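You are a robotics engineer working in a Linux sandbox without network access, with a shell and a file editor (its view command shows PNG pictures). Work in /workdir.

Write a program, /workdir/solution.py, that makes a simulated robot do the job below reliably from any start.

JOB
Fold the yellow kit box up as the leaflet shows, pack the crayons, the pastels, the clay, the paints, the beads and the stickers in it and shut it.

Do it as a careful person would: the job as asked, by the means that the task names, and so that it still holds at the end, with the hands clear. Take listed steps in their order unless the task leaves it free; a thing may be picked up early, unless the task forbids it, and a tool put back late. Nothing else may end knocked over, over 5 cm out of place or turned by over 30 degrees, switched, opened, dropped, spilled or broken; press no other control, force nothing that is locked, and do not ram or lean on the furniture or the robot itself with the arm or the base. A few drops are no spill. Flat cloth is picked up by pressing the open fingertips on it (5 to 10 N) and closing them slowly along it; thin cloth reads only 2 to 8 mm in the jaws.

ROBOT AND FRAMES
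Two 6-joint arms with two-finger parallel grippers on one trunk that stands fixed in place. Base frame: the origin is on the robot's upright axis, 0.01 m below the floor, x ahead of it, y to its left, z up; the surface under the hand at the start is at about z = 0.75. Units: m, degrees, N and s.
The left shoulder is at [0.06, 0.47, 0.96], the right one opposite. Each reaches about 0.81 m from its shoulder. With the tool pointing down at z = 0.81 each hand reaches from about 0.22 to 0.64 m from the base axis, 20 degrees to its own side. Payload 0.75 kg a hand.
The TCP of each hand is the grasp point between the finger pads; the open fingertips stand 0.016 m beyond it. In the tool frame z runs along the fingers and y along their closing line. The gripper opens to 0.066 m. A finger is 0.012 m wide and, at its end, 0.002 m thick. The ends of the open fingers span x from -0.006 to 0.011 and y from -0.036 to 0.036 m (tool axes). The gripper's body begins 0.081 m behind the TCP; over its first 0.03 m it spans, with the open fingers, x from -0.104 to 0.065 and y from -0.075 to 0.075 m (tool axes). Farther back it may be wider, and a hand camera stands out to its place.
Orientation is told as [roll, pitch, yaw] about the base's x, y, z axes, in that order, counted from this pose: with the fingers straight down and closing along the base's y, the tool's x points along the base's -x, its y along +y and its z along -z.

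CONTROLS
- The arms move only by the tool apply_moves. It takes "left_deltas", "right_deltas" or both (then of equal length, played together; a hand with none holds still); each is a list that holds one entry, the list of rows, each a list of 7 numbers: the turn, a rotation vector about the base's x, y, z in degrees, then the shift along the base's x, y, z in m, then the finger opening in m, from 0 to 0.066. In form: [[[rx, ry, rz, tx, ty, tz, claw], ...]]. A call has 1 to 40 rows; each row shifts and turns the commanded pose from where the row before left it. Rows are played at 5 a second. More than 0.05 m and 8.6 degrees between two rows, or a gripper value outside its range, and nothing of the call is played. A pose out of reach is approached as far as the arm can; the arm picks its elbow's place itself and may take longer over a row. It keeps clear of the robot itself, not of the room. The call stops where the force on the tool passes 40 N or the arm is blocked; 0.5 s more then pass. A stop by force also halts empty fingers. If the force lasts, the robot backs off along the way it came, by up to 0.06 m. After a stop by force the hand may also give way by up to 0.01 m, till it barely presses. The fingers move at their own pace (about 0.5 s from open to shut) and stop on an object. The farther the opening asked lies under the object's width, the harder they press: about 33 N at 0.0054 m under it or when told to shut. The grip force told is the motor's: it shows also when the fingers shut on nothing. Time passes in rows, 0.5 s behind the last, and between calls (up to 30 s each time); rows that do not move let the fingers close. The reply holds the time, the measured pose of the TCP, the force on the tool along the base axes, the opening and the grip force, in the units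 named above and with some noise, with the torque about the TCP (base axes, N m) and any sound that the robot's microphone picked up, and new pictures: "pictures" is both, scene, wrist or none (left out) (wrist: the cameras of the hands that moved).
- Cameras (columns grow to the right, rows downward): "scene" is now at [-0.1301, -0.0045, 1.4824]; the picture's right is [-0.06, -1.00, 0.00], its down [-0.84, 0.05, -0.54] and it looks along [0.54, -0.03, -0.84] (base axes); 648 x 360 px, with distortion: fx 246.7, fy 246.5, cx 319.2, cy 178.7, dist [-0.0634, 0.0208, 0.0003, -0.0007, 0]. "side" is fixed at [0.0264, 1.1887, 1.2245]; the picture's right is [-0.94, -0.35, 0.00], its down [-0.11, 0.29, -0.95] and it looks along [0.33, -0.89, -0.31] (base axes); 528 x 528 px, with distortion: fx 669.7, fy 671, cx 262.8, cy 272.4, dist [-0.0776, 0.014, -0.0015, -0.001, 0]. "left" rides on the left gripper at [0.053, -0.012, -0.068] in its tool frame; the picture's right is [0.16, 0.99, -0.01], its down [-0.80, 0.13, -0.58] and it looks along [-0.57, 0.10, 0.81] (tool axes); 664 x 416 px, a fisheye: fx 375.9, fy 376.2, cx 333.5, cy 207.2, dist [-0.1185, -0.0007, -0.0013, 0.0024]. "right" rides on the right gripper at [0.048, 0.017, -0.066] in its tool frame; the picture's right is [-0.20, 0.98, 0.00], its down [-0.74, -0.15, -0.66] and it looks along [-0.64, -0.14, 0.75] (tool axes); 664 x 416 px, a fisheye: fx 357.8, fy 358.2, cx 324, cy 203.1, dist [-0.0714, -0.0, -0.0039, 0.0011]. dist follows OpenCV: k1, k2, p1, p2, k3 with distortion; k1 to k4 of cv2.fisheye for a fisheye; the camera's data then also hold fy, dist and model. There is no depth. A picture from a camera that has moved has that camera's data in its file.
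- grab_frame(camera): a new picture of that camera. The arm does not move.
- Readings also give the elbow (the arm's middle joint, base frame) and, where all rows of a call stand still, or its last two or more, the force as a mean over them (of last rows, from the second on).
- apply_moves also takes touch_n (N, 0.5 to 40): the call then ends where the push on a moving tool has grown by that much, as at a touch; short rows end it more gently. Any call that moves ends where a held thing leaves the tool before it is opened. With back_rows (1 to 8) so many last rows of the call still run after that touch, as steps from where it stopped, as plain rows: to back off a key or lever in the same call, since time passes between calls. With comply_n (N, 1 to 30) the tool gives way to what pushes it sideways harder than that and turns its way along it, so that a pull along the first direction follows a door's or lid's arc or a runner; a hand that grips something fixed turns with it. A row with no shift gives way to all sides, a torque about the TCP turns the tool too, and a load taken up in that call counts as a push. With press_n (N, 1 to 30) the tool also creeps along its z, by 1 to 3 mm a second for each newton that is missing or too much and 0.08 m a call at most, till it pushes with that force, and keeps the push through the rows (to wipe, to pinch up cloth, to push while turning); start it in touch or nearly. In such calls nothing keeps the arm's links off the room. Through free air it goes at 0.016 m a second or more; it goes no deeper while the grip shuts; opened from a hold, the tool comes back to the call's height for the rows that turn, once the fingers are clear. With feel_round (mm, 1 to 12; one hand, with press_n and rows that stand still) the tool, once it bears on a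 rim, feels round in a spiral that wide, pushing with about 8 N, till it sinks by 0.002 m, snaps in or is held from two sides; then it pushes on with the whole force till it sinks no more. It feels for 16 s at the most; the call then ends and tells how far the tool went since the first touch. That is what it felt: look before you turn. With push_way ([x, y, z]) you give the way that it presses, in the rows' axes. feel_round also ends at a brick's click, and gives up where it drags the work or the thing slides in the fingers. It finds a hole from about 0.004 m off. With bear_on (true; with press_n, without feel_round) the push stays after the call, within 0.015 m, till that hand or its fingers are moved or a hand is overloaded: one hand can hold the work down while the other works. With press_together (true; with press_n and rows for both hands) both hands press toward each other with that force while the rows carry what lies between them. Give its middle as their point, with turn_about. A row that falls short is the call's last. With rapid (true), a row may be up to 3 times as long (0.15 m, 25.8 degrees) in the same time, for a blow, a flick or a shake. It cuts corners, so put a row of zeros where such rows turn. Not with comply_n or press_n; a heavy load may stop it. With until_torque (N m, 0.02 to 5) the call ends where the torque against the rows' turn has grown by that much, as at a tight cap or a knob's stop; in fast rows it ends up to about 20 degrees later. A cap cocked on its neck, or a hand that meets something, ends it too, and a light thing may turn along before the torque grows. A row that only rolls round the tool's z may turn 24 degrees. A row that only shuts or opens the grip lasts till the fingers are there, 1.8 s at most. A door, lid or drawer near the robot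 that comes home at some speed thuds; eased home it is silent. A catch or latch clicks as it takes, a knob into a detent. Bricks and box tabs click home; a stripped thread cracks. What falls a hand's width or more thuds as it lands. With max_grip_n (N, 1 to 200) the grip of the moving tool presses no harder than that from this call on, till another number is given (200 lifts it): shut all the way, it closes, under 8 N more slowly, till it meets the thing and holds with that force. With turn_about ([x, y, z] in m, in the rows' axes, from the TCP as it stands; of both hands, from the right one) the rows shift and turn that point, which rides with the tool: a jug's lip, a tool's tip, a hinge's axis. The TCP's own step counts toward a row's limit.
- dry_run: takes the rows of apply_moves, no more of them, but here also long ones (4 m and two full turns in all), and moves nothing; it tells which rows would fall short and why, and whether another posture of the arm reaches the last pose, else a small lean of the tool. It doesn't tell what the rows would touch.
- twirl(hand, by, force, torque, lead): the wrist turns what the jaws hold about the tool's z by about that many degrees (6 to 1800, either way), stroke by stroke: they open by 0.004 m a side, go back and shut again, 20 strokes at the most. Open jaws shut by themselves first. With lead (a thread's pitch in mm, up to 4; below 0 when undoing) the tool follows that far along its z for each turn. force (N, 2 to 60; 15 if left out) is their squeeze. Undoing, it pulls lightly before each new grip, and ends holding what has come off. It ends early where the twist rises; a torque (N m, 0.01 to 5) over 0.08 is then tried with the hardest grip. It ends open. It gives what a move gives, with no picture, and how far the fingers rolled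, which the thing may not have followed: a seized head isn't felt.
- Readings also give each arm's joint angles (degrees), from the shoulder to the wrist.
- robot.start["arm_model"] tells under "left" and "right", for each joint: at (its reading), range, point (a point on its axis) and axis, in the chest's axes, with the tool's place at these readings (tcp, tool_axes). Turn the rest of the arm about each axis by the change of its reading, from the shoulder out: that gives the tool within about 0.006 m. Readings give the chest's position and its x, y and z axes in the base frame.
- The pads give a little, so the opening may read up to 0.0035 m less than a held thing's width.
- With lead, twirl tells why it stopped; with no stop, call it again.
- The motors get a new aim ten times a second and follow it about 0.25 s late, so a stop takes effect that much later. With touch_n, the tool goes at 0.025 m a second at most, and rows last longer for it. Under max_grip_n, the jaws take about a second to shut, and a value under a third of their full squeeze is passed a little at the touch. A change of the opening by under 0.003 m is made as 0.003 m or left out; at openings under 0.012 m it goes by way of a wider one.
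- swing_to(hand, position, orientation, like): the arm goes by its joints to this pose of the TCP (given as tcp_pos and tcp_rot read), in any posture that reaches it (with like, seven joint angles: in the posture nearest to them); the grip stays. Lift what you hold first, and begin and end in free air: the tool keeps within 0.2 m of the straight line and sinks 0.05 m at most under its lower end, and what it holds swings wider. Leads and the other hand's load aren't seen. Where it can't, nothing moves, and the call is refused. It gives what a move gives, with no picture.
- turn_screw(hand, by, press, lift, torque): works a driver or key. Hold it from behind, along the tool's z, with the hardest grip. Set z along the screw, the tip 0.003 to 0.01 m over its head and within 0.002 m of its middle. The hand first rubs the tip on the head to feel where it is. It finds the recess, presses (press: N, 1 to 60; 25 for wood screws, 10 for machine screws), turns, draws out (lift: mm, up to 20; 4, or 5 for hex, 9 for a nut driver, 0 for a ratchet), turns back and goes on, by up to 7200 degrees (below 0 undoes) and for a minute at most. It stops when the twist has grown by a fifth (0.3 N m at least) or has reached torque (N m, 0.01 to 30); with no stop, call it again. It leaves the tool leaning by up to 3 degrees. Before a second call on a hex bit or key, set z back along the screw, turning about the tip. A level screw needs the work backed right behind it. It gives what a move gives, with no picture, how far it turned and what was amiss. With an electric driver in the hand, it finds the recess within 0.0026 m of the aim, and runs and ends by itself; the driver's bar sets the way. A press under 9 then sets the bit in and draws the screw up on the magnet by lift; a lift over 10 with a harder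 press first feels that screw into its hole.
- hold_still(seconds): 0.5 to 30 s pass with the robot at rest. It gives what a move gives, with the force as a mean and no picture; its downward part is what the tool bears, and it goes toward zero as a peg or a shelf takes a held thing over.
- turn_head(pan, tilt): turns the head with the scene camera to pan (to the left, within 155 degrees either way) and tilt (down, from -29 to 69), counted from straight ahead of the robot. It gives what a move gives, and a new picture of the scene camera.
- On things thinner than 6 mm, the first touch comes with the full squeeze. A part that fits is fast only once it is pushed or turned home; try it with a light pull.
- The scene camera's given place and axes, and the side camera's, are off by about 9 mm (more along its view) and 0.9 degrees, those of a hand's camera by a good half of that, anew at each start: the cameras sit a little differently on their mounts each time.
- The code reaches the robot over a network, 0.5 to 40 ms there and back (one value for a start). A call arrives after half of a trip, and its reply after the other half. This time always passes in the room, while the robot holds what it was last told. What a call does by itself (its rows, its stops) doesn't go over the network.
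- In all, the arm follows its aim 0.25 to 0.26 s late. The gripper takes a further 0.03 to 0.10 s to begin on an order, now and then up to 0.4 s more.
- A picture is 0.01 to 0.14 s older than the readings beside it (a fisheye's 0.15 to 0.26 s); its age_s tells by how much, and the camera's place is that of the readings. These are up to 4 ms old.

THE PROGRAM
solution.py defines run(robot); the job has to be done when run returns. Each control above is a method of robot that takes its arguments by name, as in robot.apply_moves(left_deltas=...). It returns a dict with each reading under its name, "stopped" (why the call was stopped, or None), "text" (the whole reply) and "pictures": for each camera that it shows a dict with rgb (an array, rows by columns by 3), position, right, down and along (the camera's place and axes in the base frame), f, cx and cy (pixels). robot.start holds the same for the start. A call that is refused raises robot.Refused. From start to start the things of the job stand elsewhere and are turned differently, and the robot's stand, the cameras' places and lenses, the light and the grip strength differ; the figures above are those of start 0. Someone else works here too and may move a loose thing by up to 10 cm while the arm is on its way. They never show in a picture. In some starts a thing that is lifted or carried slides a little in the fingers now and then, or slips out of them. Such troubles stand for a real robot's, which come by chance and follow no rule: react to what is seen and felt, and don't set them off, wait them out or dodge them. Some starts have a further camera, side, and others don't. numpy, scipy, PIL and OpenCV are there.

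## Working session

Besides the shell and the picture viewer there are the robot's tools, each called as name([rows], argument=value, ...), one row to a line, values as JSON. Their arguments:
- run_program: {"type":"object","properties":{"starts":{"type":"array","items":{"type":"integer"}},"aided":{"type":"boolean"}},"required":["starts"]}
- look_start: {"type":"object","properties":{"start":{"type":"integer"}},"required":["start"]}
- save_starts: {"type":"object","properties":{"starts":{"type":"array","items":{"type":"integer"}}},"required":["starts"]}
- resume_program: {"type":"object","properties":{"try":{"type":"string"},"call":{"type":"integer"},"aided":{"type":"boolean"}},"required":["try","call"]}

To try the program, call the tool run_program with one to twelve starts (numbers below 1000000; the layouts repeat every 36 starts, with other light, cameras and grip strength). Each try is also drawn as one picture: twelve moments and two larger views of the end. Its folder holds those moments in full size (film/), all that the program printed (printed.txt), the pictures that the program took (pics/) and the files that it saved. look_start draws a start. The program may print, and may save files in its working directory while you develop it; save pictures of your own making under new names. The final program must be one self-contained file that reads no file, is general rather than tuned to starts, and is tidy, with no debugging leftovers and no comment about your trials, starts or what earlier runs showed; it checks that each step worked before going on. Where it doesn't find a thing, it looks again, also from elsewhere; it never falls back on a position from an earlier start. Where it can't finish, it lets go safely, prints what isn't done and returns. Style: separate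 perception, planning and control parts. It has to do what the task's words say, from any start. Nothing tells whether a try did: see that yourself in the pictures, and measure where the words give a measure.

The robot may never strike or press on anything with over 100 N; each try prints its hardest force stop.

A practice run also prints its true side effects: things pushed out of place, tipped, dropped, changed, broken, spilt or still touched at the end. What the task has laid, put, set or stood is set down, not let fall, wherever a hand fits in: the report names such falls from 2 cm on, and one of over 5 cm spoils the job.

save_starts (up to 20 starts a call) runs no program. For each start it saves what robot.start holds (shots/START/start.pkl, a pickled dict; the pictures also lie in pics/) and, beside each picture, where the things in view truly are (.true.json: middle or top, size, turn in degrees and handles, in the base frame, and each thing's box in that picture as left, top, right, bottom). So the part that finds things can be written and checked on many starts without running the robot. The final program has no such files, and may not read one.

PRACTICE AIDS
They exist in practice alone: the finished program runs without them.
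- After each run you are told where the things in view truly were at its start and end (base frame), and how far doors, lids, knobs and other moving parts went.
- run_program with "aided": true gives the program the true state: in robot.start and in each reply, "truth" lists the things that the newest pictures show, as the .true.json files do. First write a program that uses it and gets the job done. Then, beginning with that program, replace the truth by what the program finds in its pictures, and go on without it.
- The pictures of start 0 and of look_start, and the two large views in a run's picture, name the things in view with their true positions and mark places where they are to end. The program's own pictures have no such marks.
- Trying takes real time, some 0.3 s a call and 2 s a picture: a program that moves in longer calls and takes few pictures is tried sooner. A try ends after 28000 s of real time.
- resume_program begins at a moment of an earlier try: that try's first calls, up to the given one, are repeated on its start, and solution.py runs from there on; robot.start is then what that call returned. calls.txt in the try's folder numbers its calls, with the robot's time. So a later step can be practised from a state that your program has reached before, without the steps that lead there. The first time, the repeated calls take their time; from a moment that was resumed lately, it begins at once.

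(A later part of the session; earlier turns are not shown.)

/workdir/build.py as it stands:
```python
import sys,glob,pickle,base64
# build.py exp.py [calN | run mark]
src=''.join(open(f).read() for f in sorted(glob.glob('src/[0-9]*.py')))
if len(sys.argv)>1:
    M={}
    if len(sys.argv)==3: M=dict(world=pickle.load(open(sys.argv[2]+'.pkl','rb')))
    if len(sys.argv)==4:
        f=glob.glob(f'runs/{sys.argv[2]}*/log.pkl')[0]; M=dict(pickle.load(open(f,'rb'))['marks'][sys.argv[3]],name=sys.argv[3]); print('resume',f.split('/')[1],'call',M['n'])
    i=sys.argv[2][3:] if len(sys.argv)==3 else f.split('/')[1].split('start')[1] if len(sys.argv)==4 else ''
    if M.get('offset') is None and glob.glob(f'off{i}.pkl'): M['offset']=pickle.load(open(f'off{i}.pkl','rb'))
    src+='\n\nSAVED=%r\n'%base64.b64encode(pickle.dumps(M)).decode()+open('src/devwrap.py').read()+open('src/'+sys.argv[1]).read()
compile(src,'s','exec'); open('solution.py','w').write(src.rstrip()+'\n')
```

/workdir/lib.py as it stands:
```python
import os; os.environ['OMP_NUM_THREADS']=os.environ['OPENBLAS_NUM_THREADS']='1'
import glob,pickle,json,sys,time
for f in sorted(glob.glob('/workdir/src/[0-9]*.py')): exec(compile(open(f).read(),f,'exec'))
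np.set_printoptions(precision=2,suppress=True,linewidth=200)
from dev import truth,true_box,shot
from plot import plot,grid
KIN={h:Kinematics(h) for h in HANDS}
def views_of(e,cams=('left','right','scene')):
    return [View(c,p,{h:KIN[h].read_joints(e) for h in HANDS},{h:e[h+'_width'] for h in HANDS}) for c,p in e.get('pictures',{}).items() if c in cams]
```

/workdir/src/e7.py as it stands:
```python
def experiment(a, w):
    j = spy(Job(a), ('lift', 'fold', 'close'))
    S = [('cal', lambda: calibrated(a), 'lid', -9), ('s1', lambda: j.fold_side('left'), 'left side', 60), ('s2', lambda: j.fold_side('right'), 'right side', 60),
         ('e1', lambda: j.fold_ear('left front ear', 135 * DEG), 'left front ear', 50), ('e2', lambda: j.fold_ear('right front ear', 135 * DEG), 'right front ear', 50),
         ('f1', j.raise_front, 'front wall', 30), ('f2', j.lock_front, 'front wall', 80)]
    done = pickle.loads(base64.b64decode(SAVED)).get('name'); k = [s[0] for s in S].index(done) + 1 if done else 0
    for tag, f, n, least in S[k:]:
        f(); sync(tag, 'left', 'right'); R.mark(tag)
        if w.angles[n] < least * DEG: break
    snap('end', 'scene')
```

```bash
cd /workdir && cat src/50_plan.py src/60_control.py src/65_watch.py
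```

```text
# ======================================================================================
# Planning: reach and clearance
# ======================================================================================
FAST, MEDIUM, SLOW = 0.035, 0.012, 0.005  # metres a row
Waypoint = namedtuple("Waypoint", "tip width pace load angles", defaults=(MEDIUM, NO_LOAD, None))
Plan = namedtuple("Plan", "cost hand stroke joints spheres choice")
PARKED = {"left": DEG * np.array([-15, 5, 80, 0, 85, 0]), "right": DEG * np.array([15, 5, 80, 0, 85, 0])}
LEAST_CLEARANCE, GOOD_CLEARANCE = 1 * MM, 18 * MM


def shortfall(value, good, worst):
    """0 where a value is good, rising to 1 where it is at its worst."""
    return np.sum(np.maximum((good - np.asarray(value)) / (good - worst), 0) ** 2)


def posture_cost(q):
    margins = np.minimum(q - JOINT_RANGE[0], JOINT_RANGE[1] - q) / DEG
    if margins.min() < 4 or q[2] < 24 * DEG or q[4] < 5 * DEG:
        return np.inf
    return shortfall(margins, 25, 4) + 2 * shortfall(q[2] / DEG, 60, 24) + shortfall(q[4] / DEG, 25, 5)


def sphere_gap(first, second):
    return np.min(cdist(first[:, :3], second[:, :3]) - first[:, 3:] - second[:, 3])


def twist(worker, holder):
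    """The greatest torque with which the working hand turns the box about the holding one."""
    pivot = holder.stroke["hold"][0].tip[:3, 3]
    levers, forces = np.array([(point.tip[:3, 3] - pivot, point.load[:3]) for phase in worker.stroke.values()
                               for point in phase]).transpose(1, 0, 2)
    return np.abs(np.cross(levers, forces)[:, 2]).max()


class Planner:
    """Picks, among the ways to do a stroke, one that is well within reach and clear of everything else.

    A stroke is a dict of phases, each a list of waypoints. It begins and ends in free air.
    """

    def __init__(self, world, margin=0.0):
        self.world, self.margin, self.known_solids = world, margin, {}

    def spheres(self, hand, q, width):
        """Spheres around the fingers, the hand and the forearm: x, y, z, radius."""
        tcp, points, _ = self.world.kinematics[hand].chain(q + self.world.part(hand + " joints"))
        local = hand_spheres(width, self.world.mounts[hand])
        centres = np.r_[transform(tcp, local[:, :3]), np.linspace(points[3], points[2], 7)[1:]]
        return np.c_[transform(self.world.base(hand), centres), np.r_[local[:, 3], np.full(6, 0.038)]]

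    def clearance(self, spheres, touched=(), angles=None):
        """Least distance to the table and the things on it; the fingers may touch those that are named."""
        key = tuple(np.round(list(angles.values()), 3)) + tuple(angles) if angles else ()
        if key not in self.known_solids:
            solids = self.world.solids(angles or {})
            self.known_solids[key] = (list(solids), np.array([inverse(solid.pose) for solid in solids.values()]),
                                      np.array([solid.size / 2 for solid in solids.values()]))
        names, frames, halves = self.known_solids[key]
        local = spheres[:, :3] @ frames[:, :3, :3].transpose(0, 2, 1) + frames[:, None, :3, 3]
        gaps = np.linalg.norm(np.maximum(np.abs(local) - halves[:, None], 0), axis=2) - spheres[:, 3]
        gaps[[name in touched for name in names], :FINGER_SPHERES] = np.inf
        heights = spheres[:, 2] - spheres[:, 3] - self.world.table
        return min(gaps.min(), heights[FINGER_SPHERES if touched else 0:].min())

    def rate(self, hand, stroke, touched, near, choice):
        waypoints = [waypoint for phase in stroke.values() for waypoint in phase]
        joints, posture = [], 0
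        for waypoint in waypoints:
            q = self.world.joints_for(hand, waypoint.tip, joints[-1] if joints else None)
            posture = np.inf if q is None else max(posture, posture_cost(q))
            if posture == np.inf:
                return None
            joints.append(q)
        spheres, clearance = [], np.inf
        for waypoint, q in zip(waypoints, joints):
            spheres.append(self.spheres(hand, q, waypoint.width))
            clearance = min(clearance, self.clearance(spheres[-1], touched, waypoint.angles) - self.margin)
            if clearance < LEAST_CLEARANCE:
                return None
        cost = posture + 3 * shortfall(clearance, GOOD_CLEARANCE, 0) + 0.03 * np.abs(joints[0] - near).sum()
        return Plan(cost, hand, stroke, joints, np.concatenate(spheres), choice)

    def plans(self, hand, make, choices, touched, near, dislike=lambda **choice: 0):
        """All feasible strokes that `make` gives for the combinations of choices, the best first."""
        found = []
        for values in itertools.product(*choices.values()):
            choice = dict(zip(choices, values))
            stroke = make(**choice)
            plan = stroke and self.rate(hand, stroke, touched, near, choice)
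            if plan:
                found.append(plan._replace(cost=plan.cost + dislike(**choice)))
        return sorted(found, key=lambda plan: plan.cost)

    @staticmethod
    def pair(workers, holders):
        """The best plans for a working and a holding hand that keep clear of each other."""
        best, least = None, np.inf
        for worker in workers:
            for holder in holders:
                if worker.cost + holder.cost >= least:
                    break
                if sphere_gap(worker.spheres[::11], holder.spheres) < 8 * MM:
                    continue
                gap = sphere_gap(worker.spheres, holder.spheres)
                cost = worker.cost + holder.cost + 3 * shortfall(gap, 35 * MM, 8 * MM) + (twist(worker, holder) / 0.8) ** 2
                if gap > 8 * MM and cost < least:
                    best, least = (worker, holder), cost
        if best is None:
            raise Failure("there is no room for both hands")
        return best

    def lifted(self, hand, q, height):
        """Joints at which the hand has risen and drawn back a little toward its shoulder."""
        tip = self.world.tip(hand, q)
        back = unit((self.world.kinematics[hand].shoulder - tip[:3, 3]) * [1, 1, 0])
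        raised = self.world.joints_for(hand, pose(height * (Z + 0.3 * back)) @ tip, q)
        return q if raised is None or posture_cost(raised) == np.inf else raised

    def route(self, starts, goals):
        """Stations (joints and opening for both hands) of a clear way through free air."""
        goals = {**starts, **goals}
        ways = {}
        for hand in HANDS:
            (first, opening), (last, width) = starts[hand], goals[hand]
            ways[hand] = [[first, first, last, last], [first, last, last, last], [first, first, first, last]]
            for height in (0.04, 0.1):
                up, over = self.lifted(hand, first, height), self.lifted(hand, last, height)
                ways[hand] += [[first, up, over, last]]
            ways[hand] += [[first, up, PARKED[hand], last], [first, PARKED[hand], over, last]]
            ways[hand] = [self.trace(hand, list(zip(way, (opening, opening, width, width)))) for way in ways[hand]]
        options = []
        for left, right in itertools.product(*ways.values()):
            gaps = np.array([sphere_gap(a, b) for a, b in zip(left.spheres, right.spheres)])
            options.append((left.cost + right.cost + 30 * max(min(gaps[0], gaps[-1], 0.03) - gaps.min(), 0), left, right))
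        _, left, right = min(options, key=lambda option: option[0])
        return [dict(zip(HANDS, stations)) for stations in zip(left.stroke[1:], right.stroke[1:])]

    def trace(self, hand, stations):
        states = [(a + share * (b - a), opening + share * (width - opening))
                  for (a, opening), (b, width) in zip(stations, stations[1:]) for share in np.linspace(0, 1, 12)]
        spheres = [self.spheres(hand, *state) for state in states]
        gaps = np.array([self.clearance(each) for each in spheres])
        length = np.abs(np.diff([q for q, _ in stations], axis=0)).max(1).sum()
        return Plan(0.05 * length + 50 * max(min(gaps[0], gaps[-1], 0.025) - gaps.min(), 0), hand, stations, None, spheres, None)


# ======================================================================================
# Control
# ======================================================================================
Row = namedtuple("Row", "q width load")


class Servo:
    """Leads one soft arm's command by its sag and its friction, so that the joints arrive where they should."""

    def __init__(self, kinematics, reply):
        self.kinematics = kinematics
        self.read(reply)
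        self.target = Row(self.q, OPEN, NO_LOAD)
        self.lean, self.bias = np.zeros(6), np.zeros(6)
        self.command = kinematics.forward(self.aim(self.q) + START_LEAD)

    def read(self, reply):
        self.q = self.kinematics.read_joints(reply)
        self.width = reply[self.kinematics.hand + "_width"]

    def aim(self, q):
        load = self.kinematics.gravity_load(q)
        return q - SAG_PER_LOAD * load + self.lean * (FRICTION + FRICTION_PER_LOAD * np.abs(load)) + self.bias

    def loaded(self, row):
        return row.q + self.kinematics.deflection(row.q, row.load)

    def advance(self, row):
        """The robot's row of seven numbers that leads on to this target."""
        loaded = self.loaded(row)
        self.lean = np.clip(self.lean + (loaded - self.loaded(self.target)) / (0.04 * DEG) + (loaded - row.q) / (0.5 * DEG), -1, 1)
        self.bias *= np.exp(-np.abs(row.q - self.target.q)[:5].max() / (40 * DEG))
        command = self.kinematics.forward(self.aim(loaded))
        turn = rotation_vector(command[:3, :3] @ self.command[:3, :3].T) / DEG
        deltas = np.r_[turn, command[:3, 3] - self.command[:3, 3], row.width]
        self.target, self.command = row, command
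        return deltas

    def push(self):
        """The force with which the fingertips push, from how far the joints lag behind their aims."""
        compliance = np.stack([self.kinematics.deflection(self.q, axis) for axis in np.eye(6)[:3]], 1)
        return np.linalg.lstsq(compliance, self.loaded(self.target) - self.q, rcond=None)[0]

    def correct(self):
        """Learns from where the joints came to rest in free air."""
        error = self.target.q - self.q
        off = np.abs(error) > DEG * np.array([0.08, 0.08, 0.12, 0.2, 0.2, 0.5])
        self.bias += np.clip(error, -DEG, DEG) * off * np.where(error * self.lean > 0, 0.8, 0.3)
        self.lean = np.sign(error) * off

    def recover(self):
        """After a stop the robot has put its command back to where the arm stands."""
        self.target = Row(self.q, self.target.width, NO_LOAD)
        self.lean, self.bias = np.zeros(6), np.zeros(6)
        self.command = self.kinematics.forward(self.aim(self.q))


class Arms:
    """Moves the fingertips of both hands along true paths and takes pictures."""

    def __init__(self, robot, world):
        self.robot, self.world = robot, world
        self.servos = {hand: Servo(world.kinematics[hand], robot.start) for hand in HANDS}
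        self.offsets = dict.fromkeys(HANDS, 0 * Z)

    def tip(self, hand):
        return self.world.tip(hand, self.servos[hand].q)

    def target(self, hand):
        return self.world.tip(hand, self.servos[hand].target.q)

    def miss(self, hand):
        return self.tip(hand)[:3, 3] - self.target(hand)[:3, 3]

    def views(self, reply):
        joints = {hand: servo.q for hand, servo in self.servos.items()}
        widths = {hand: servo.width for hand, servo in self.servos.items()}
        return [View(camera, picture, joints, widths) for camera, picture in reply["pictures"].items()
                if camera != "side"]

    def look(self, *cameras):
        return [view for camera in cameras for view in self.views(self.robot.grab_frame(camera=camera))]

    def play(self, rows, rest=0, **options):
        """Plays equally long lists of rows, one for each hand that moves."""
        deltas = np.array([[self.servos[hand].advance(row) for row in part + part[-1:] * rest]
                           for hand, part in rows.items()])
        size = np.maximum(np.linalg.norm(deltas[..., :3], axis=2) / 8.5, np.linalg.norm(deltas[..., 3:6], axis=2) / 0.049)
        pieces = np.maximum(np.ceil(size.max(0)), 1).astype(int)
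        deltas[..., :6] /= pieces[None, :, None]
        deltas = np.round(np.repeat(deltas, pieces, 1), 9)
        for first in range(0, deltas.shape[1], 40):
            lists = {hand + "_deltas": [part[first:first + 40].tolist()] for hand, part in zip(rows, deltas)}
            reply = self.robot.apply_moves(**lists, **options)
            for servo in self.servos.values():
                servo.read(reply)
            if reply["stopped"]:
                for hand in rows:
                    self.servos[hand].recover()
                raise Failure(reply["stopped"])
        return reply

    def move(self, paths, rest=0, **options):
        """Follows straight lines through waypoints; the hands reach their n-th waypoints together."""
        rows = {hand: [self.servos[hand].target] for hand in paths}
        for leg in zip(*([shifted(goal, self.offsets[hand]) for goal in path] for hand, path in paths.items())):
            starts = [self.world.tip(hand, rows[hand][-1].q) for hand in paths]
            count = 1
            for start, goal in zip(starts, leg):
                distance, angle = separation(start, goal.tip)
                count = max(count, int(np.ceil(max(distance / goal.pace, angle / min(7 * DEG, 8 * goal.pace)) - 0.2)))
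            for hand, start, goal in zip(paths, starts, leg):
                before = rows[hand][-1]
                for share in np.arange(1, count + 1) / count:
                    q = self.world.joints_for(hand, blend(start, goal.tip, share), rows[hand][-1].q)
                    if q is None or np.any(q < JOINT_RANGE[0]) or np.any(q > JOINT_RANGE[1]):
                        raise Failure(f"the {hand} hand cannot reach its way")
                    rows[hand].append(Row(q, before.width + share * (goal.width - before.width),
                                          before.load + share * (goal.load - before.load)))
        return self.play({hand: part[1:] for hand, part in rows.items()}, rest, **options)

    def land(self, goals):
        """Lets the hands sink under their waypoints' loads till they bear; later moves keep to the height found."""
        self.offsets.update(dict.fromkeys(goals, LANDING * Z))
        for _ in range(8):
            self.move({hand: [goal] for hand, goal in goals.items()}, rest=1)
            for hand in goals:
                self.offsets[hand] = self.offsets[hand] + self.miss(hand) * Z
            goals = {hand: goal for hand, goal in goals.items() if abs(self.miss(hand)[2]) > 0.5 * MM}
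            if not goals:
                return

    def swing(self, goals, rest=0):
        """Moves by the joints through free air; `goals` holds joint angles and an opening for a hand."""
        self.offsets.update(dict.fromkeys(goals, 0 * Z))
        before = {hand: self.servos[hand].target[:2] for hand in HANDS}
        rows = {hand: [] for hand in HANDS}
        for station in Planner(self.world).route(before, goals):
            count = 0
            for hand in HANDS:
                tips = [self.world.tip(hand, q) for q in np.linspace(before[hand][0], station[hand][0], 9)]
                distance, angle = 8 * np.max([separation(a, b) for a, b in zip(tips, tips[1:])], 0)
                count = max(count, int(np.ceil(max(distance / 0.042, angle / (8 * DEG), 1e-3))))
            for hand in HANDS:
                rows[hand] += [Row(q, station[hand][1], NO_LOAD)
                               for q in np.linspace(before[hand][0], station[hand][0], count + 1)[1:]]
            before = station
        self.play({hand: part for hand, part in rows.items()
                   if hand in goals or np.ptp([row.q for row in part], axis=0).max() > 1e-6}, rest)

    def settle(self, *hands, within=1.5 * MM):
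        """Works off what is left of the hands' errors in free air."""
        for _ in range(4):
            off = [hand for hand in hands if np.linalg.norm(self.miss(hand)) > within]
            if not off:
                return
            for hand in off:
                self.servos[hand].correct()
            self.play({hand: [self.servos[hand].target] for hand in off}, rest=1)


# ======================================================================================
# Control: looking
# ======================================================================================
CALIBRATION_VIEWS = 7


class Watcher:
    """Takes the cameras to where they see what is needed and keeps the world up to date."""

    def __init__(self, arms):
        self.arms, self.world, self.robot = arms, arms.world, arms.robot

    def overview(self, pan=0):
        self.arms.swing({hand: (PARKED[hand], OPEN) for hand in HANDS})
        return self.arms.views(self.robot.turn_head(pan=pan, tilt=52))[0]

    def note_things(self, view):
        self.world.things.update(find_packs(view, self.world, PACKS))
        leaflet = find_leaflet(view, self.world.eye(view), self.world.table)
        if leaflet:
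            self.world.things["leaflet"] = leaflet

    def calibration_postures(self, hand):
        """Postures as unlike each other as can be, from all of which the hand sees the flat blank."""
        targets = {"left": (-0.08, 0.03), "right": (0.05, 0.22)}[hand]
        choices = dict(target=[y * Y for y in targets], distance=(0.22, 0.3), lean=(10, 25, 40),
                       bearing=range(-120, 121, 40), spin=range(-150, 151, 60))
        here = self.arms.servos[hand].q
        plans = Planner(self.world, margin=0.04).plans(hand, partial(viewing, self.world, hand), choices, (), here)
        options = np.array([plan.joints[0] for plan in plans if plan.cost < 1.5
                            and (self.world.tip(hand, plan.joints[0]) @ self.world.mounts[hand])[2, 2] < -0.65])
        chosen = [options[0]]
        while len(chosen) < CALIBRATION_VIEWS:
            chosen.append(options[np.argmax(cdist(options, chosen, "seuclidean", V=options.var(0)).min(1))])
        return sorted(chosen, key=lambda q: q[5])

    def calibrate(self):
        world = self.world
        for view in self.arms.views(self.robot.start):
            if view.camera in HANDS:
                given = inverse(world.kinematics[view.camera].read_tcp(self.robot.start)) @ view.given_pose
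                world.mounts[view.camera] = fit_mount(view, given)
        for pan in (0, 25, -25):
            scene = self.overview(pan)
            score, x, y, yaw = search_blank(scene, scene.given_pose)
            if score > 0.5:
                break
        else:
            raise Failure("the flat box is not to be seen")
        world.state[world.slots["box"]] = 0, 0, yaw, x, y, TABLE_GUESS
        self.note_things(scene)
        views = [scene]
        for hand in HANDS:
            for q in self.calibration_postures(hand):
                self.arms.swing({other(hand): (PARKED[other(hand)], OPEN), hand: (q, OPEN)}, rest=3)
                views += self.arms.look(hand)
        guesses = [align_to_blank(view, inverse(world.box) @ world.eye(view)) for view in views]
        agreeing = world.refine(views, match_outline, (4, 4, 4, 8, 5, 3, 3), guesses)
        R.say('agreeing', agreeing)
        self.note_things(scene)
```

```bash
cd /workdir && python3 build.py e7.py && (time python3 mock.py 9) 2>&1 | tail -5
```

```text
ok time 243 calls 109 pics 39

real	0m17.075s
user	0m16.979s
sys	0m0.108s
```

run_program(starts=[9,2], aided=true)

```text
start 9: the program ran to its end; ended at 143 s after 74 calls; force stops 0; side effects: none; picture: runs/028_start9/film.png
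truly, at the start (base frame, m): yellow kit box middle [0.421, 0.06, 0.745], turned -173.0 degrees; crayons middle [0.346, -0.393, 0.752], turned -129.0 degrees; yellow kit box inside top [0.421, 0.058, 0.746], turned -173.0 degrees; pastels middle [0.629, -0.228, 0.753], turned -126.0 degrees; clay middle [0.633, -0.349, 0.754], turned -35.0 degrees; paints middle [0.657, 0.436, 0.753], turned -178.0 degrees; beads middle [0.622, 0.316, 0.754], turned -177.0 degrees; stickers middle [0.562, 0.41, 0.751], turned 159.0 degrees; yellow kit box right front ear middle [0.286, 0.161, 0.745], turned to -0.0 degrees (shut 90.0, open 0.0); yellow kit box front wall middle [0.407, 0.176, 0.745], turned to -0.0 degrees (shut 90.0, open 0.0); yellow kit box wall top middle [0.403, 0.204, 0.745], turned to -0.0 degrees (shut 90.0, open 0.0); yellow kit box right side middle [0.3, 0.045, 0.745], turned to 0.0 degrees (shut 90.0, open 0.0); yellow kit box inner wall middle [0.4, 0.232, 0.745], turned to 0.0 degrees (shut 90.0, open 0.0); yellow kit box left front ear middle [0.527, 0.191, 0.745], turned to -0.0 degrees (shut 90.0, open 0.0); yellow kit box right back ear middle [0.315, -0.071, 0.745], turned to 0.0 degrees (shut 90.0, open 0.0); yellow kit box left side middle [0.542, 0.075, 0.745], turned to 0.0 degrees (shut 90.0, open 0.0)
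truly, at the end (base frame, m): yellow kit box middle [0.425, 0.06, 0.745], turned -174.0 degrees; crayons middle [0.346, -0.393, 0.752], turned -129.0 degrees; yellow kit box inside top [0.425, 0.059, 0.747], turned -174.0 degrees; pastels middle [0.629, -0.228, 0.753], turned -126.0 degrees; clay middle [0.633, -0.349, 0.754], turned -35.0 degrees; paints middle [0.657, 0.436, 0.753], turned -178.0 degrees; beads middle [0.622, 0.316, 0.754], turned -177.0 degrees; stickers middle [0.562, 0.41, 0.751], turned 159.0 degrees; yellow kit box back wall middle [0.437, -0.056, 0.745], turned to 0.0 degrees (shut 90.0, open 0.0); yellow kit box right side middle [0.304, 0.047, 0.745], turned to 0.0 degrees (shut 90.0, open 0.0); yellow kit box right back ear middle [0.316, -0.068, 0.745], turned to 0.0 degrees (shut 90.0, open 0.0); yellow kit box right front ear middle [0.291, 0.164, 0.745], turned to 0.0 degrees (shut 90.0, open 0.0); yellow kit box left back ear middle [0.542, -0.043, 0.769], turned to -14.7 degrees (shut 90.0, open 0.0); yellow kit box left side middle [0.522, 0.071, 0.77], turned to 86.1 degrees (shut 90.0, open 0.0); yellow kit box front wall middle [0.412, 0.176, 0.745], turned to 0.0 degrees (shut 90.0, open 0.0); yellow kit box lid middle [0.449, -0.167, 0.745], turned to -0.0 degrees (shut 90.0, open 0.0)
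truly, parts that move: yellow kit box right front ear turns from 90 (shut) to 0 (open) degrees: -0 at the start, -0 to -0 on the way, 0 at the end; yellow kit box front wall turns from 90 (shut) to 0 (open) degrees: -0 at the start, -0 to -0 on the way, 0 at the end; yellow kit box wall top turns from 90 (shut) to 0 (open) degrees: -0 at the start, -0 to -0 on the way, -0 at the end; yellow kit box right side turns from 90 (shut) to 0 (open) degrees: 0 at the start, 0 to 0.1 on the way, 0 at the end; yellow kit box inner wall turns from 90 (shut) to 0 (open) degrees: 0 at the start, 0 to 0 on the way, -0 at the end; yellow kit box left front ear turns from 90 (shut) to 0 (open) degrees: -0 at the start, -34.1 to -0 on the way, -14.7 at the end; yellow kit box right back ear turns from 90 (shut) to 0 (open) degrees: 0 at the start, 0 to 0 on the way, 0 at the end; yellow kit box left side turns from 90 (shut) to 0 (open) degrees: 0 at the start, 0 to 148.4 on the way, 86.1 at the end

start 2: the program ran to its end; ended at 107 s after 53 calls; force stops 0; side effects: none; picture: runs/028_start2/film.png
truly, at the start (base frame, m): yellow kit box middle [0.41, 0.113, 0.738], turned -176.0 degrees; crayons middle [0.263, 0.439, 0.745], turned -94.0 degrees; yellow kit box inside top [0.41, 0.112, 0.739], turned -176.0 degrees; pastels middle [0.6, -0.34, 0.746], turned 26.0 degrees; clay middle [0.386, -0.341, 0.747], turned -25.0 degrees; paints middle [0.466, -0.4, 0.746], turned 159.0 degrees; beads middle [0.695, 0.271, 0.748], turned 13.0 degrees; stickers middle [0.306, 0.334, 0.744], turned 11.0 degrees; yellow kit box front wall middle [0.401, 0.23, 0.738], turned to -0.0 degrees (shut 90.0, open 0.0); yellow kit box wall top middle [0.399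, 0.258, 0.738], turned to -0.0 degrees (shut 90.0, open 0.0); yellow kit box inner wall middle [0.397, 0.286, 0.738], turned to 0.0 degrees (shut 90.0, open 0.0); yellow kit box right front ear middle [0.28, 0.221, 0.738], turned to -0.0 degrees (shut 90.0, open 0.0); yellow kit box right lid wing middle [0.316, -0.126, 0.738], turned to 0.0 degrees (shut 90.0, open 0.0); yellow kit box right side middle [0.288, 0.104, 0.738], turned to 0.0 degrees (shut 90.0, open 0.0); yellow kit box lid middle [0.427, -0.114, 0.738], turned to 0.0 degrees (shut 90.0, open 0.0); yellow kit box left front ear middle [0.522, 0.239, 0.738], turned to -0.0 degrees (shut 90.0, open 0.0)
truly, at the end (base frame, m): yellow kit box middle [0.408, 0.113, 0.738], turned -175.0 degrees; crayons middle [0.263, 0.439, 0.745], turned -94.0 degrees; yellow kit box inside top [0.409, 0.112, 0.74], turned -175.0 degrees; pastels middle [0.6, -0.34, 0.746], turned 26.0 degrees; clay middle [0.386, -0.341, 0.747], turned -25.0 degrees; paints middle [0.466, -0.4, 0.746], turned 159.0 degrees; beads middle [0.695, 0.271, 0.748], turned 13.0 degrees; stickers middle [0.306, 0.334, 0.744], turned 11.0 degrees; yellow kit box left side middle [0.506, 0.122, 0.763], turned to 86.9 degrees (shut 90.0, open 0.0); yellow kit box left front ear middle [0.505, 0.238, 0.763], turned to -16.9 degrees (shut 90.0, open 0.0); yellow kit box right side middle [0.287, 0.103, 0.738], turned to 0.0 degrees (shut 90.0, open 0.0); yellow kit box back wall middle [0.418, -0.003, 0.738], turned to -0.0 degrees (shut 90.0, open 0.0); yellow kit box right back ear middle [0.297, -0.013, 0.738], turned to 0.0 degrees (shut 90.0, open 0.0); yellow kit box front wall middle [0.399, 0.23, 0.738], turned to 0.0 degrees (shut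 90.0, open 0.0); yellow kit box wall top middle [0.396, 0.258, 0.738], turned to -0.0 degrees (shut 90.0, open 0.0); yellow kit box left back ear middle [0.524, 0.008, 0.763], turned to -16.9 degrees (shut 90.0, open 0.0)
truly, parts that move: yellow kit box front wall turns from 90 (shut) to 0 (open) degrees: -0 at the start, -0 to -0 on the way, 0 at the end; yellow kit box wall top turns from 90 (shut) to 0 (open) degrees: -0 at the start, -0 to -0 on the way, -0 at the end; yellow kit box inner wall turns from 90 (shut) to 0 (open) degrees: 0 at the start, 0 to 0 on the way, -0 at the end; yellow kit box right front ear turns from 90 (shut) to 0 (open) degrees: -0 at the start, -0 to -0 on the way, 0 at the end; yellow kit box right lid wing turns from 90 (shut) to 0 (open) degrees: 0 at the start, 0 to 0 on the way, 0 at the end; yellow kit box right side turns from 90 (shut) to 0 (open) degrees: 0 at the start, 0 to 0 on the way, 0 at the end; yellow kit box lid turns from 90 (shut) to 0 (open) degrees: 0 at the start, 0 to 0 on the way, 0 at the end; yellow kit box left front ear turns from 90 (shut) to 0 (open) degrees: -0 at the start, -41.2 to -0 on the way, -16.9 at the end
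```

```bash
cd /workdir && cat runs/028_start9/say.txt runs/028_start2/say.txt
```

```text
[31] agreeing [388, 242, 165, 204, 206, 283, 108, 152, 139, 301, 154, 135, 243, 177, 250]
[31] == mark cal t 75.8
[31] table 0.7446 True [-1.7 -0.6] [-0.1 -2.3] [ 2.1 -3.8] [ 4.4 -1. ] [ 2.2 -1.5] [ 4.3 -0.4]
[33] cal TRUE ([0.421, 0.06, 0.745], -173.0, 0) 
[33] == mark cal t 75.8
[33] plan l 0.76 [-0.04, -30, 1, 11, 20] r 0.28 [0.04, 0.02, 28, 25, 180] w[ 0.8 -3.5  0.3] j[-0.3 -3.8  1. ] w[ 0.6 -1.5  0.6]
[44] lift l at [-106.3  -42.6   34.3] miss [ 1.4 -2.6  3.2] push [ 2.8  3.8 -1.9] F [-19   5  -7] w 66
[45] lift TRUE ([0.42, 0.061, 0.745], -172.0, 0) ls=29.4
[46] fold l at [-34.9 -40.9  40.6] miss [-2.5 -0.9  3.3] push [  4.9   1.  -10.4] F [-17   5  11] w 66
[47] fold TRUE ([0.42, 0.061, 0.745], -172.0, 0) lfe=-10.3 ls=140.9
[53] s1 TRUE ([0.42, 0.062, 0.745], -172.0, 0) lbe=-14.7 lfe=-14.7 ls=86.3
[53] == mark s1 t 111.9
[53] plan l 1.07 [-0.01, -20, -1, 11, 20] r 0.39 [0.04, 0.06, 38, 50, 180] w[ 7.8 -4.5 -0.7] j[-4.6 -5.1 -2.7] w[ 5.7 -2.2 -0.7]
[64] lift l at [ 78.3 -19.1  32.8] miss [-32.2  -9.1   3.4] push [ 1.  -0.7  2.6] F [ 1 -2 -6] w 66
[65] lift TRUE ([0.425, 0.06, 0.745], -174.0, 0) lbe=-14.7 ls=86.1
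[66] fold l at [ 14.4 -33.3  25. ] miss [-20.8 -23.3 -10.5] push [ 1.4 -1.8  1.7] F [-1  2  3] w 66
[67] fold TRUE ([0.425, 0.06, 0.745], -174.0, 0) ls=86.1
[73] s2 TRUE ([0.425, 0.06, 0.745], -174.0, 0) lbe=-14.7 ls=86.1
[73] == mark s2 t 142.5
[74] end TRUE ([0.425, 0.06, 0.745], -174.0, 0) lbe=-14.7 ls=86.1
[31] agreeing [385, 166, 147, 169, 222, 154, 158, 255, 172, 136, 265, 139, 226, 159, 139]
[31] == mark cal t 71.3
[31] table 0.7371 True [ 1.8 -1.5] [ 3.4 -2.9] [-0.3 -4. ] [-0.5 -3.4] [ 5.9 -1.1] [ 1.2 -1.1]
[33] cal TRUE ([0.41, 0.113, 0.738], -176.0, 0) 
[33] == mark cal t 71.3
[33] plan l 0.52 [-0.04, -20, 1, 11, 20] r 0.58 [0.04, 0.02, 28, 25, 180] w[ 1.2 -2.8  0.5] j[ 0.1 -3.3  1.7] w[ 1.  -2.2  0.9]
[44] lift l at [-106.5  -42.4   32.7] miss [ 0.9 -2.4  1.9] push [ 3.5  2.5 -1.5] F [-18   4  -7] w 66
[45] lift TRUE ([0.408, 0.113, 0.738], -175.0, 0) ls=28.0
[46] fold l at [-33.9 -41.8  40.3] miss [-1.9 -1.8  3.5] push [  5.5   0.5 -10.4] F [-18   6  13] w 66
[47] fold TRUE ([0.408, 0.113, 0.738], -175.0, 0) lfe=-10.9 ls=141.2
[53] s1 TRUE ([0.408, 0.113, 0.738], -175.0, 0) lbe=-16.9 lfe=-16.9 ls=86.9
[53] == mark s1 t 107.4
[53] py", line 1552, in <lambda>
    S = [('cal', lambda: calibrated(a), 'lid', -9), ('s1', lambda: j.fold_side('left'), 'left side', 60), ('s2', lambda: j.fold_side('right'), 'right side', 60),
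                                                                                                                         ~~~~~~~~~~~^^^^^^^^^
  File "solution.py", line 1417, in fold_side
    self.fold_flap(side + " side", "left", 148 * DEG, 7, (-0.07, -0.04, -0.01))
    ~~~~~~~~~~~~~~^^^^^^^^^^^^^^^^^^^^^^^^^^^^^^^^^^^^^^^^^^^^^^^^^^^^^^^^^^^^^
  File "solution.py", line 1413, in fold_flap
    self.fold(*Planner.pair(workers, self.holders(other(hand), PANELS[name].parent)))
               ~~~~~~~~~~~~^^^^^^^^^^^^^^^^^^^^^^^^^^^^^^^^^^^^^^^^^^^^^^^^^^^^^^^^^
  File "solution.py", line 856, in pair
    raise Failure("there is no room for both hands")
<run_path>.Failure: there is no room for both hands
```

```bash
cd /workdir && cat calls.py && cat src/20_arm.py && python3 calls.py 028_start9 54 65 left
```

```text
# calls.py run first last [hand]: tips in the box frame per call
from lib import *
np.set_printoptions(precision=1)
L=pickle.load(open(sorted(glob.glob(f'runs/{sys.argv[1]}*/log.pkl'))[0],'rb'))['log']; w=World(KIN)
for e in L:
    if int(sys.argv[2])<=e['n']<=int(sys.argv[3]) and 'time_s' in e and 'state' in e:
        w.state=e['state']; B=inverse(w.box)
        for h in sys.argv[4:] or HANDS:
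            T=B@w.tip(h,KIN[h].read_joints(e)); G=B@w.tip(h,e['servo'][h]['target'][0]); wd=e[h+'_width']
            print(e['n'],h[0],'t',e['time_s'],'f+',(T[:3,3]+T[:3,1]*wd/2)/MM,'f-',(T[:3,3]-T[:3,1]*wd/2)/MM,'miss',(T[:3,3]-G[:3,3])/MM,'w %.1f g %.0f'%(wd/MM,e[h+'_gripper_force']),*e['extra'])
# ======================================================================================
# Model of the arms
# ======================================================================================
OPEN = 0.066
TOOL_DOWN = np.diag([-1.0, 1.0, -1.0])
TIP = pose((0.0027, 0, 0.016))  # middle of the fingertips in the tool frame
UPPER_ARM = np.array([0.05955, 0, 0.3])
FOREARM = 0.3
WRIST_TO_TCP = 0.1997
JOINT_RANGE = DEG * np.array([[-175, -104, 2, -175, -105, -175], [175, 70, 178, 175, 126, 175]])
JOINT_STIFFNESS = np.array([43.0, 265, 227, 78, 37, 10.4])  # N m / rad
SAG_PER_LOAD = DEG * np.array([0, 2.57, 1.70, 3.59, 3.22, 0])
FRICTION = DEG * np.array([0.06, -0.06, 0.11, 0.15, 0.17, 0.18])
FRICTION_PER_LOAD = DEG * np.array([0, 2.01, 0.79, 1.72, 1.07, 0])
START_LEAD = DEG * np.array([0, 0.22, 0.05, 0, 0, 0])
BASE_PLATE = Solid(pose((-0.015, 0, 0.8)), np.array([0.4, 1.2, 0.07]))


class Kinematics:
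    """The nominal chain of one arm, as its readings have it."""

    def __init__(self, hand):
        self.hand = hand
        self.mirror = -1 if hand == "left" else 1
        self.shoulder = np.array([0.06, -0.47 * self.mirror, 0.96])

    def chain(self, q):
        """The TCP's pose, and a point and the direction of each joint's axis."""
        frames = [rotation(Z * q[0])]
        for axis, angle in zip((Y, Y, Z, Y, Z), q[1:]):
            frames.append(frames[-1] @ rotation(axis * angle))
        elbow = self.shoulder + frames[1] @ UPPER_ARM
        wrist = elbow + frames[2][:, 2] * FOREARM
        points = np.array([self.shoulder, self.shoulder, elbow, wrist, wrist, wrist])
        axes = np.array([frame[:, column] for frame, column in zip(frames, (2, 1, 1, 2, 1, 2))])
        return pose(wrist + frames[5][:, 2] * WRIST_TO_TCP, frames[5]), points, axes

    def forward(self, q):
        return self.chain(q)[0]

    def solve(self, tcp, near=None):
        """Joint angles for a TCP pose, or None when it is out of reach."""
        wrist = tcp[:3, 3] - tcp[:3, 2] * WRIST_TO_TCP - self.shoulder
        upper, kink = np.linalg.norm(UPPER_ARM), np.arctan2(UPPER_ARM[0], UPPER_ARM[2])
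        cosine = (wrist @ wrist - upper ** 2 - FOREARM ** 2) / (2 * upper * FOREARM)
        if abs(cosine) > 1:
            return None
        bend = np.arccos(cosine)
        waist = np.arctan2(wrist[1], wrist[0])
        lift = (np.arctan2(np.hypot(*wrist[:2]), wrist[2]) - kink
                - np.arctan2(FOREARM * np.sin(bend), upper + FOREARM * cosine))
        rest = (rotation(Z * waist) @ rotation(Y * (lift + bend + kink))).T @ tcp[:3, :3]
        q = np.array([waist, lift, bend + kink, np.arctan2(rest[1, 2], rest[0, 2]),
                      np.arccos(np.clip(rest[2, 2], -1, 1)), np.arctan2(rest[2, 1], -rest[2, 0])])
        if near is None:
            return q
        flipped = q * [1, 1, 1, 1, -1, 1] + [0, 0, 0, np.pi, 0, np.pi]
        return min((near + wrap(option - near) for option in (q, flipped)), key=lambda o: np.abs(o - near).sum())

    def read_tcp(self, reply):
        axes = Rotation.from_euler("xyz", reply[self.hand + "_tcp_rot"], degrees=True).as_matrix()
        return pose(reply[self.hand + "_tcp_pos"], axes @ TOOL_DOWN)

    def read_joints(self, reply):
        """The joint readings, sharpened by the finer reading of the TCP."""
        signs = [self.mirror, 1, 1, self.mirror, 1, self.mirror]
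        coarse = DEG * np.array(reply[self.hand + "_joint angles"])[[0, 1, 3, 4, 5, 6]] * signs
        fine = self.solve(self.read_tcp(reply), coarse)
        return coarse if fine is None else fine

    def gravity_load(self, q):
        """The arm's own weight on each joint, as a lever in metres."""
        tcp, points, axes = self.chain(q)
        hand = 0.0784 * tcp[:3, 2] - 0.0026 * tcp[:3, 0]
        forearm = hand + points[3] - points[2]
        upper = points[2] - points[1]
        whole = forearm + 0.783 * upper - 0.111 * np.cross(axes[1], upper)
        levers = np.array([whole, whole, forearm, hand, hand, hand])
        return axes[:, 1] * levers[:, 0] - axes[:, 0] * levers[:, 1]

    def deflection(self, q, load):
        """How far the joints' aims must lead for the hand to exert a force and a torque at its tip."""
        tcp, points, axes = self.chain(q)
        return np.c_[np.cross(axes, (tcp @ TIP)[:3, 3] - points), axes] @ load / JOINT_STIFFNESS


def finger_section(height, width):
    """Corners of the finger on the tool's +y side at a height above its tip."""
    near, far = 0.00764 + 0.204 * height, -0.00218 - 0.356 * height
    inner, outer = width / 2 + 0.0974 * height, width / 2 + 0.00174 + 0.427 * min(height, 0.058)
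    return np.array([[x, y, 0.016 - height] for x, y in ((near, outer), (near, inner), (far, inner), (far, outer))])


FINGER = MM * np.array([(2.4, 2, 12, 5), (1.6, 4.5, 2, 8), (6, 8, -12, 8), (-5, 8, -12, 8), (9, 12, -27, 10),
                        (-11, 12, -27, 10), (12, 16, -44, 13), (-15, 16, -44, 13)])
FINGER_SPHERES = 2 * len(FINGER)
BODY = MM * np.array([(x, y, -80, 19) for x in (-11, 13) for y in (-60, -30, 0, 30, 60)]
                     + [(-5, 0, -112, 36), (-5, 0, -152, 36), (0, 0, -200, 45), (-50, 0, -120, 20), (-82, 0, -108, 29)])
FINGER_EDGES = np.concatenate([finger_section(height, 0) - TIP[:3, 3] for height in np.arange(0, 0.06, MM)])


def hand_spheres(width, mount):
    """Spheres around the fingers, the gripper's body and its camera, in the tool frame."""
    finger = FINGER + [0, width / 2, 0, 0]
    return np.r_[finger, finger * [1, -1, 1, 1], BODY, [[*(mount[:3, 3] - 0.008 * mount[:3, 2]), 0.017]]]


54 l t 116.6 f+ [ 90.8 -10.2  88.7] f- [155.7 -10.2  76.1] miss [ 1.1 -0.2 -1.1] w 66.1 g 0
55 l t 117.9 f+ [90.6 -8.8 23.2] f- [155.5  -8.9  10.5] miss [0.9 1.2 0.4] w 66.1 g 0
56 l t 118.8 f+ [ 90.7 -10.3  22.7] f- [155.6 -10.1  10.1] miss [ 1.  -0.2 -0. ] w 66.1 g 0
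57 l t 119.7 f+ [ 91.1 -14.2  13.9] f- [155.7 -14.4   1.4] miss [ 1.3 -4.3 -3.8] w 65.7 g 0
58 l t 120.7 f+ [ 91.1 -13.8  14. ] f- [155.5 -14.3   1.4] miss [ 1.2 -4.   0. ] w 65.7 g 0
59 l t 121.5 f+ [ 90.9 -13.9  14.1] f- [155.4 -14.3   1.3] miss [ 1.  -4.1  0. ] w 65.7 g 0
60 l t 122.8 f+ [ 89.4 -14.3  13.1] f- [154.4 -14.7   0.9] miss [ 7.8 -4.5 -0.7] w 66.1 g 0
61 l t 123.9 f+ [ 79.1 -15.4  14.8] f- [143.9 -14.8   2.1] miss [-4.6 -5.1 -2.7] w 66.1 g 0
62 l t 125.4 f+ [ 90.5 -11.9  13.7] f- [154.8 -11.7   1.4] miss [ 0.6 -1.8 -0.1] w 65.4 g 0
63 l t 126.8 f+ [ 89.3 -12.   13.1] f- [154.3 -12.4   0.8] miss [ 5.7 -2.2 -0.7] w 66.1 g 1
64 l t 128.9 f+ [ 46.  -21.5  39.2] f- [110.7 -16.7  26.3] miss [-32.2  -9.1   3.4] w 66.1 g 0
```

```bash
cd /workdir && cat build.py mock.py lib.py | head -120; cat src/45_estimate.py | head -120
```

```text
import sys,glob,pickle,base64
# build.py exp.py [calN | run mark]
src=''.join(open(f).read() for f in sorted(glob.glob('src/[0-9]*.py')))
if len(sys.argv)>1:
    M={}
    if len(sys.argv)==3: M=dict(world=pickle.load(open(sys.argv[2]+'.pkl','rb')))
    if len(sys.argv)==4:
        f=glob.glob(f'runs/{sys.argv[2]}*/log.pkl')[0]; M=dict(pickle.load(open(f,'rb'))['marks'][sys.argv[3]],name=sys.argv[3]); print('resume',f.split('/')[1],'call',M['n'])
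    i=sys.argv[2][3:] if len(sys.argv)==3 else f.split('/')[1].split('start')[1] if len(sys.argv)==4 else ''
    if M.get('offset') is None and glob.glob(f'off{i}.pkl'): M['offset']=pickle.load(open(f'off{i}.pkl','rb'))
    src+='\n\nSAVED=%r\n'%base64.b64encode(pickle.dumps(M)).decode()+open('src/devwrap.py').read()+open('src/'+sys.argv[1]).read()
compile(src,'s','exec'); open('solution.py','w').write(src.rstrip()+'\n')
# python3 mock.py [start] : dry-runs solution.py on an ideal robot (no contacts), prints say.txt tail
import os; os.environ['OMP_NUM_THREADS']='1'
import sys,pickle,json,numpy as np
from dev import shot,truth
G={'MOCK':1}; exec(compile(open('solution.py').read(),'solution.py','exec'),G); globals().update({k:v for k,v in G.items() if not k.startswith('__')})
i=int(sys.argv[1]) if len(sys.argv)>1 else 0
class Mock:
    class Refused(Exception): pass
    def __init__(s,i):
        s.start=shot(i); s.start['truth']=list(truth(i).values()); s.k={h:Kinematics(h) for h in HANDS}; s.t=0; s.pics=0; s.calls=0
        s.q={h:s.k[h].read_joints(s.start) for h in HANDS}; s.cmd={h:Servo(s.k[h],s.start).command for h in HANDS}; s.w={h:OPEN for h in HANDS}
        M=pickle.loads(G['base64'].b64decode(G['SAVED'])) if 'SAVED' in G else {}
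        for h,d in M.get('servo',{}).items(): s.q[h]=d['q']; s.cmd[h]=d['command']; s.w[h]=d['width']
    def reply(s):
        r=dict(s.start,pictures={},stopped=None,text='time',time_s=s.t); s.calls+=1
        for h in HANDS:
            T=s.k[h].forward(s.q[h]); m=s.k[h].mirror
            r[h+'_tcp_pos']=T[:3,3]; r[h+'_tcp_rot']=Rotation.from_matrix(T[:3,:3]@TOOL_DOWN).as_euler('xyz',degrees=True)
            r[h+'_joint angles']=np.insert(s.q[h]*[m,1,1,m,1,m]/DEG,2,0); r[h+'_width']=s.w[h]; r[h+'_mean force']=np.zeros(3)
        return r
    def apply_moves(s,**kw):
        for h in HANDS:
            if h+'_deltas' not in kw: continue
            rows=np.array(kw[h+'_deltas'][0]); assert len(rows)<=40
            for d in rows:
                assert 0<=d[6]<=.066
                s.cmd[h]=pose(s.cmd[h][:3,3]+d[3:6],rotation(d[:3]*DEG)@s.cmd[h][:3,:3]); s.w[h]=d[6]
                qc=s.k[h].solve(s.cmd[h],s.q[h]); q=qc
                for _ in range(4): q=qc+SAG_PER_LOAD*s.k[h].gravity_load(q)
                s.q[h]=q
        s.t+=len(rows)*.2+.5
        return s.reply()
    def hold_still(s,seconds): s.t+=seconds; return s.reply()
    def turn_head(s,**kw): return dict(s.reply(),pictures={'scene':s.start['pictures']['scene']})
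    def grab_frame(s,camera): s.pics+=1; return dict(stopped=None,text='taken',truth=s.start['truth'],pictures={camera:s.start['pictures'][camera]})
G['World'].refine=lambda s,views,*a,**k:[999]*len(views); G['align_to_blank']=lambda v,e:e
G['Arms'].land=lambda s,goals:s.move({h:[g] for h,g in goals.items()},rest=6)
m=Mock(i); os.makedirs('/tmp/mock',exist_ok=True); os.chdir('/tmp/mock'); G['run'](m)
t=open('say.txt').read(); print('ERROR '+t[-400:] if 'Traceback' in t or 'Error' in t or 'Failure' in t else 'ok','time %.0f calls %d pics %d'%(m.t,m.calls,m.pics))
import os; os.environ['OMP_NUM_THREADS']=os.environ['OPENBLAS_NUM_THREADS']='1'
import glob,pickle,json,sys,time
for f in sorted(glob.glob('/workdir/src/[0-9]*.py')): exec(compile(open(f).read(),f,'exec'))
np.set_printoptions(precision=2,suppress=True,linewidth=200)
from dev import truth,true_box,shot
from plot import plot,grid
KIN={h:Kinematics(h) for h in HANDS}
def views_of(e,cams=('left','right','scene')):
    return [View(c,p,{h:KIN[h].read_joints(e) for h in HANDS},{h:e[h+'_width'] for h in HANDS}) for c,p in e.get('pictures',{}).items() if c in cams]
# ======================================================================================
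# Perception: where the arms, the cameras and the box truly are
# ======================================================================================
TABLE_GUESS = 0.745
CELL = 0.004
PLAN = np.mgrid[0:1:CELL, -0.8:0.8:CELL].transpose(1, 2, 0)


class World:
    """Joint estimate, with covariance, of the arms' errors, the cameras' errors and the box's state."""

    SPREADS = {
        **{f"{hand} joints": DEG * np.array([1, 1, 1, 2.5, 2.5, 2.5]) for hand in HANDS},
        **{f"{hand} base": np.repeat([0.4 * DEG, 3 * MM], 3) for hand in HANDS},
        **{f"{hand} camera": np.repeat([0.2 * DEG, 0.2 * MM], 3) for hand in HANDS},
        "scene camera": np.array([0.7 * DEG] * 3 + [6 * MM, 6 * MM, 14 * MM]),
        "box": np.array([0.02 * DEG, 0.02 * DEG, 3 * DEG, 20 * MM, 20 * MM, 12 * MM]),
        "hinges": np.full(len(HINGES), 0.01 * DEG),
    }
    VIEW_SPREAD = np.repeat([0.12 * DEG, 0.5 * MM], 3)

    def __init__(self, kinematics):
        self.kinematics, self.mounts, self.things, self.slots = kinematics, {}, {}, {}
        size = 0
        for name, spread in self.SPREADS.items():
            self.slots[name] = np.arange(size, size + len(spread))
            size += len(spread)
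        self.state = np.zeros(size)
        self.covariance = np.diag(np.concatenate(list(self.SPREADS.values())) ** 2)

    def part(self, name):
        return self.state[self.slots[name]]

    @property
    def box(self):
        roll, pitch, yaw, *position = self.part("box")
        return pose(position, rotation(Z * yaw) @ rotation([roll, pitch, 0]))

    @property
    def angles(self):
        return dict(zip(HINGES, self.part("hinges")))

    @property
    def table(self):
        return self.part("box")[5]

    def expect(self, angles):
        for name, angle in angles.items():
            self.state[self.slots["hinges"][HINGES.index(name)]] = angle

    def solids(self, angles):
        """The box's panels, with some of its angles changed, and the other things on the table."""
        box, frames = self.box, panel_frames({**self.angles, **angles})
        return {**{name: Solid(box @ frames[name] @ flat.pose, flat.size) for name, flat in FLAT_SOLIDS.items()},
                **self.things, "base plate": BASE_PLATE}

    def base(self, hand):
        shoulder = pose(self.kinematics[hand].shoulder)
        return shoulder @ small_pose(self.part(hand + " base")) @ inverse(shoulder)

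    def tip(self, hand, q):
        """True pose of the fingertips at the given joint readings."""
        return self.base(hand) @ self.kinematics[hand].forward(q + self.part(hand + " joints")) @ TIP

    def joints_for(self, hand, tip, near=None):
        """The joint readings at which the fingertips truly have this pose, or None."""
        q = self.kinematics[hand].solve(inverse(self.base(hand)) @ tip @ inverse(TIP), near)
        return None if q is None else q - self.part(hand + " joints")

    def eye(self, view):
        if view.camera not in HANDS:
            return view.given_pose @ small_pose(self.part("scene camera"))
        return (self.tip(view.camera, view.joints[view.camera]) @ small_pose(self.part(view.camera + " camera"))
                @ inverse(TIP) @ self.mounts[view.camera])

    def panel_poses(self):
        return self.box @ np.array(list(panel_frames(self.angles).values()))

    def twists(self, measure, slots):
        """How the poses that `measure` returns move with each state variable, as 4x4 rates."""
        back = np.linalg.inv(measure())
        rates = []
        for slot in slots:
            self.state[slot] += 1e-6
            rates.append((measure() @ back - np.eye(4)) / 1e-6)
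            self.state[slot] -= 1e-6
        return np.array(rates)

    def camera_slots(self, view):
        kinds = ("joints", "base", "camera") if view.camera in HANDS else ("camera",)
        return np.concatenate([self.slots[f"{view.camera} {kind}"] for kind in kinds])

    def refine(self, views, match, reaches, guesses=None):
        """Fits the state to the box's edges in the views; returns the number of edge points that agree."""
        size = len(self.state)
        start, slack = self.state.copy(), np.zeros((len(views), 6))
        prior = np.diag(np.r_[np.zeros(size), np.tile(self.VIEW_SPREAD, len(views)) ** -2.0])
        prior[:size, :size] = np.linalg.inv(self.covariance)
        box_slots = np.r_[self.slots["box"], self.slots["hinges"]]
        for round_number, reach in enumerate(reaches):
            information = prior.copy()
            pull = prior @ np.r_[start - self.state, -slack.ravel()]
            poses, box_rates, agreeing = self.panel_poses(), self.twists(self.panel_poses, box_slots), []
            for number, view in enumerate(views):
                eye = self.eye(view) @ small_pose(slack[number])
                guessed = guesses is not None and round_number < len(reaches) // 2
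                points, owners, seen, normals = match(view, self.box @ guesses[number] if guessed else eye, poses, reach)
                pixels = view.project(eye, points)
                errors = np.sum((seen - pixels) * normals, 1)
                gradient = np.stack([np.sum((view.project(eye, points + 1e-5 * axis) - pixels) * normals, 1)
                                     for axis in (X, Y, Z)], 1) / 1e-5
                full = np.c_[points, np.ones(len(points))]
                slopes = np.zeros((len(points), len(pull)))
                slopes[:, box_slots] = np.einsum("ni,knij,nj->nk", gradient, box_rates[:, owners, :3], full)
                slots = self.camera_slots(view)
                eye_rates = self.twists(lambda: self.eye(view), slots)
                slopes[:, slots] = -np.einsum("ni,kij,nj->nk", gradient, eye_rates[:, :3], full)
                slopes[:, size + 6 * number:size + 6 * number + 6] = -np.c_[
                    np.cross(points - eye[:3, 3], gradient) @ eye[:3, :3], gradient @ eye[:3, :3]]
                scale = 50 if guessed else reach / 3
```

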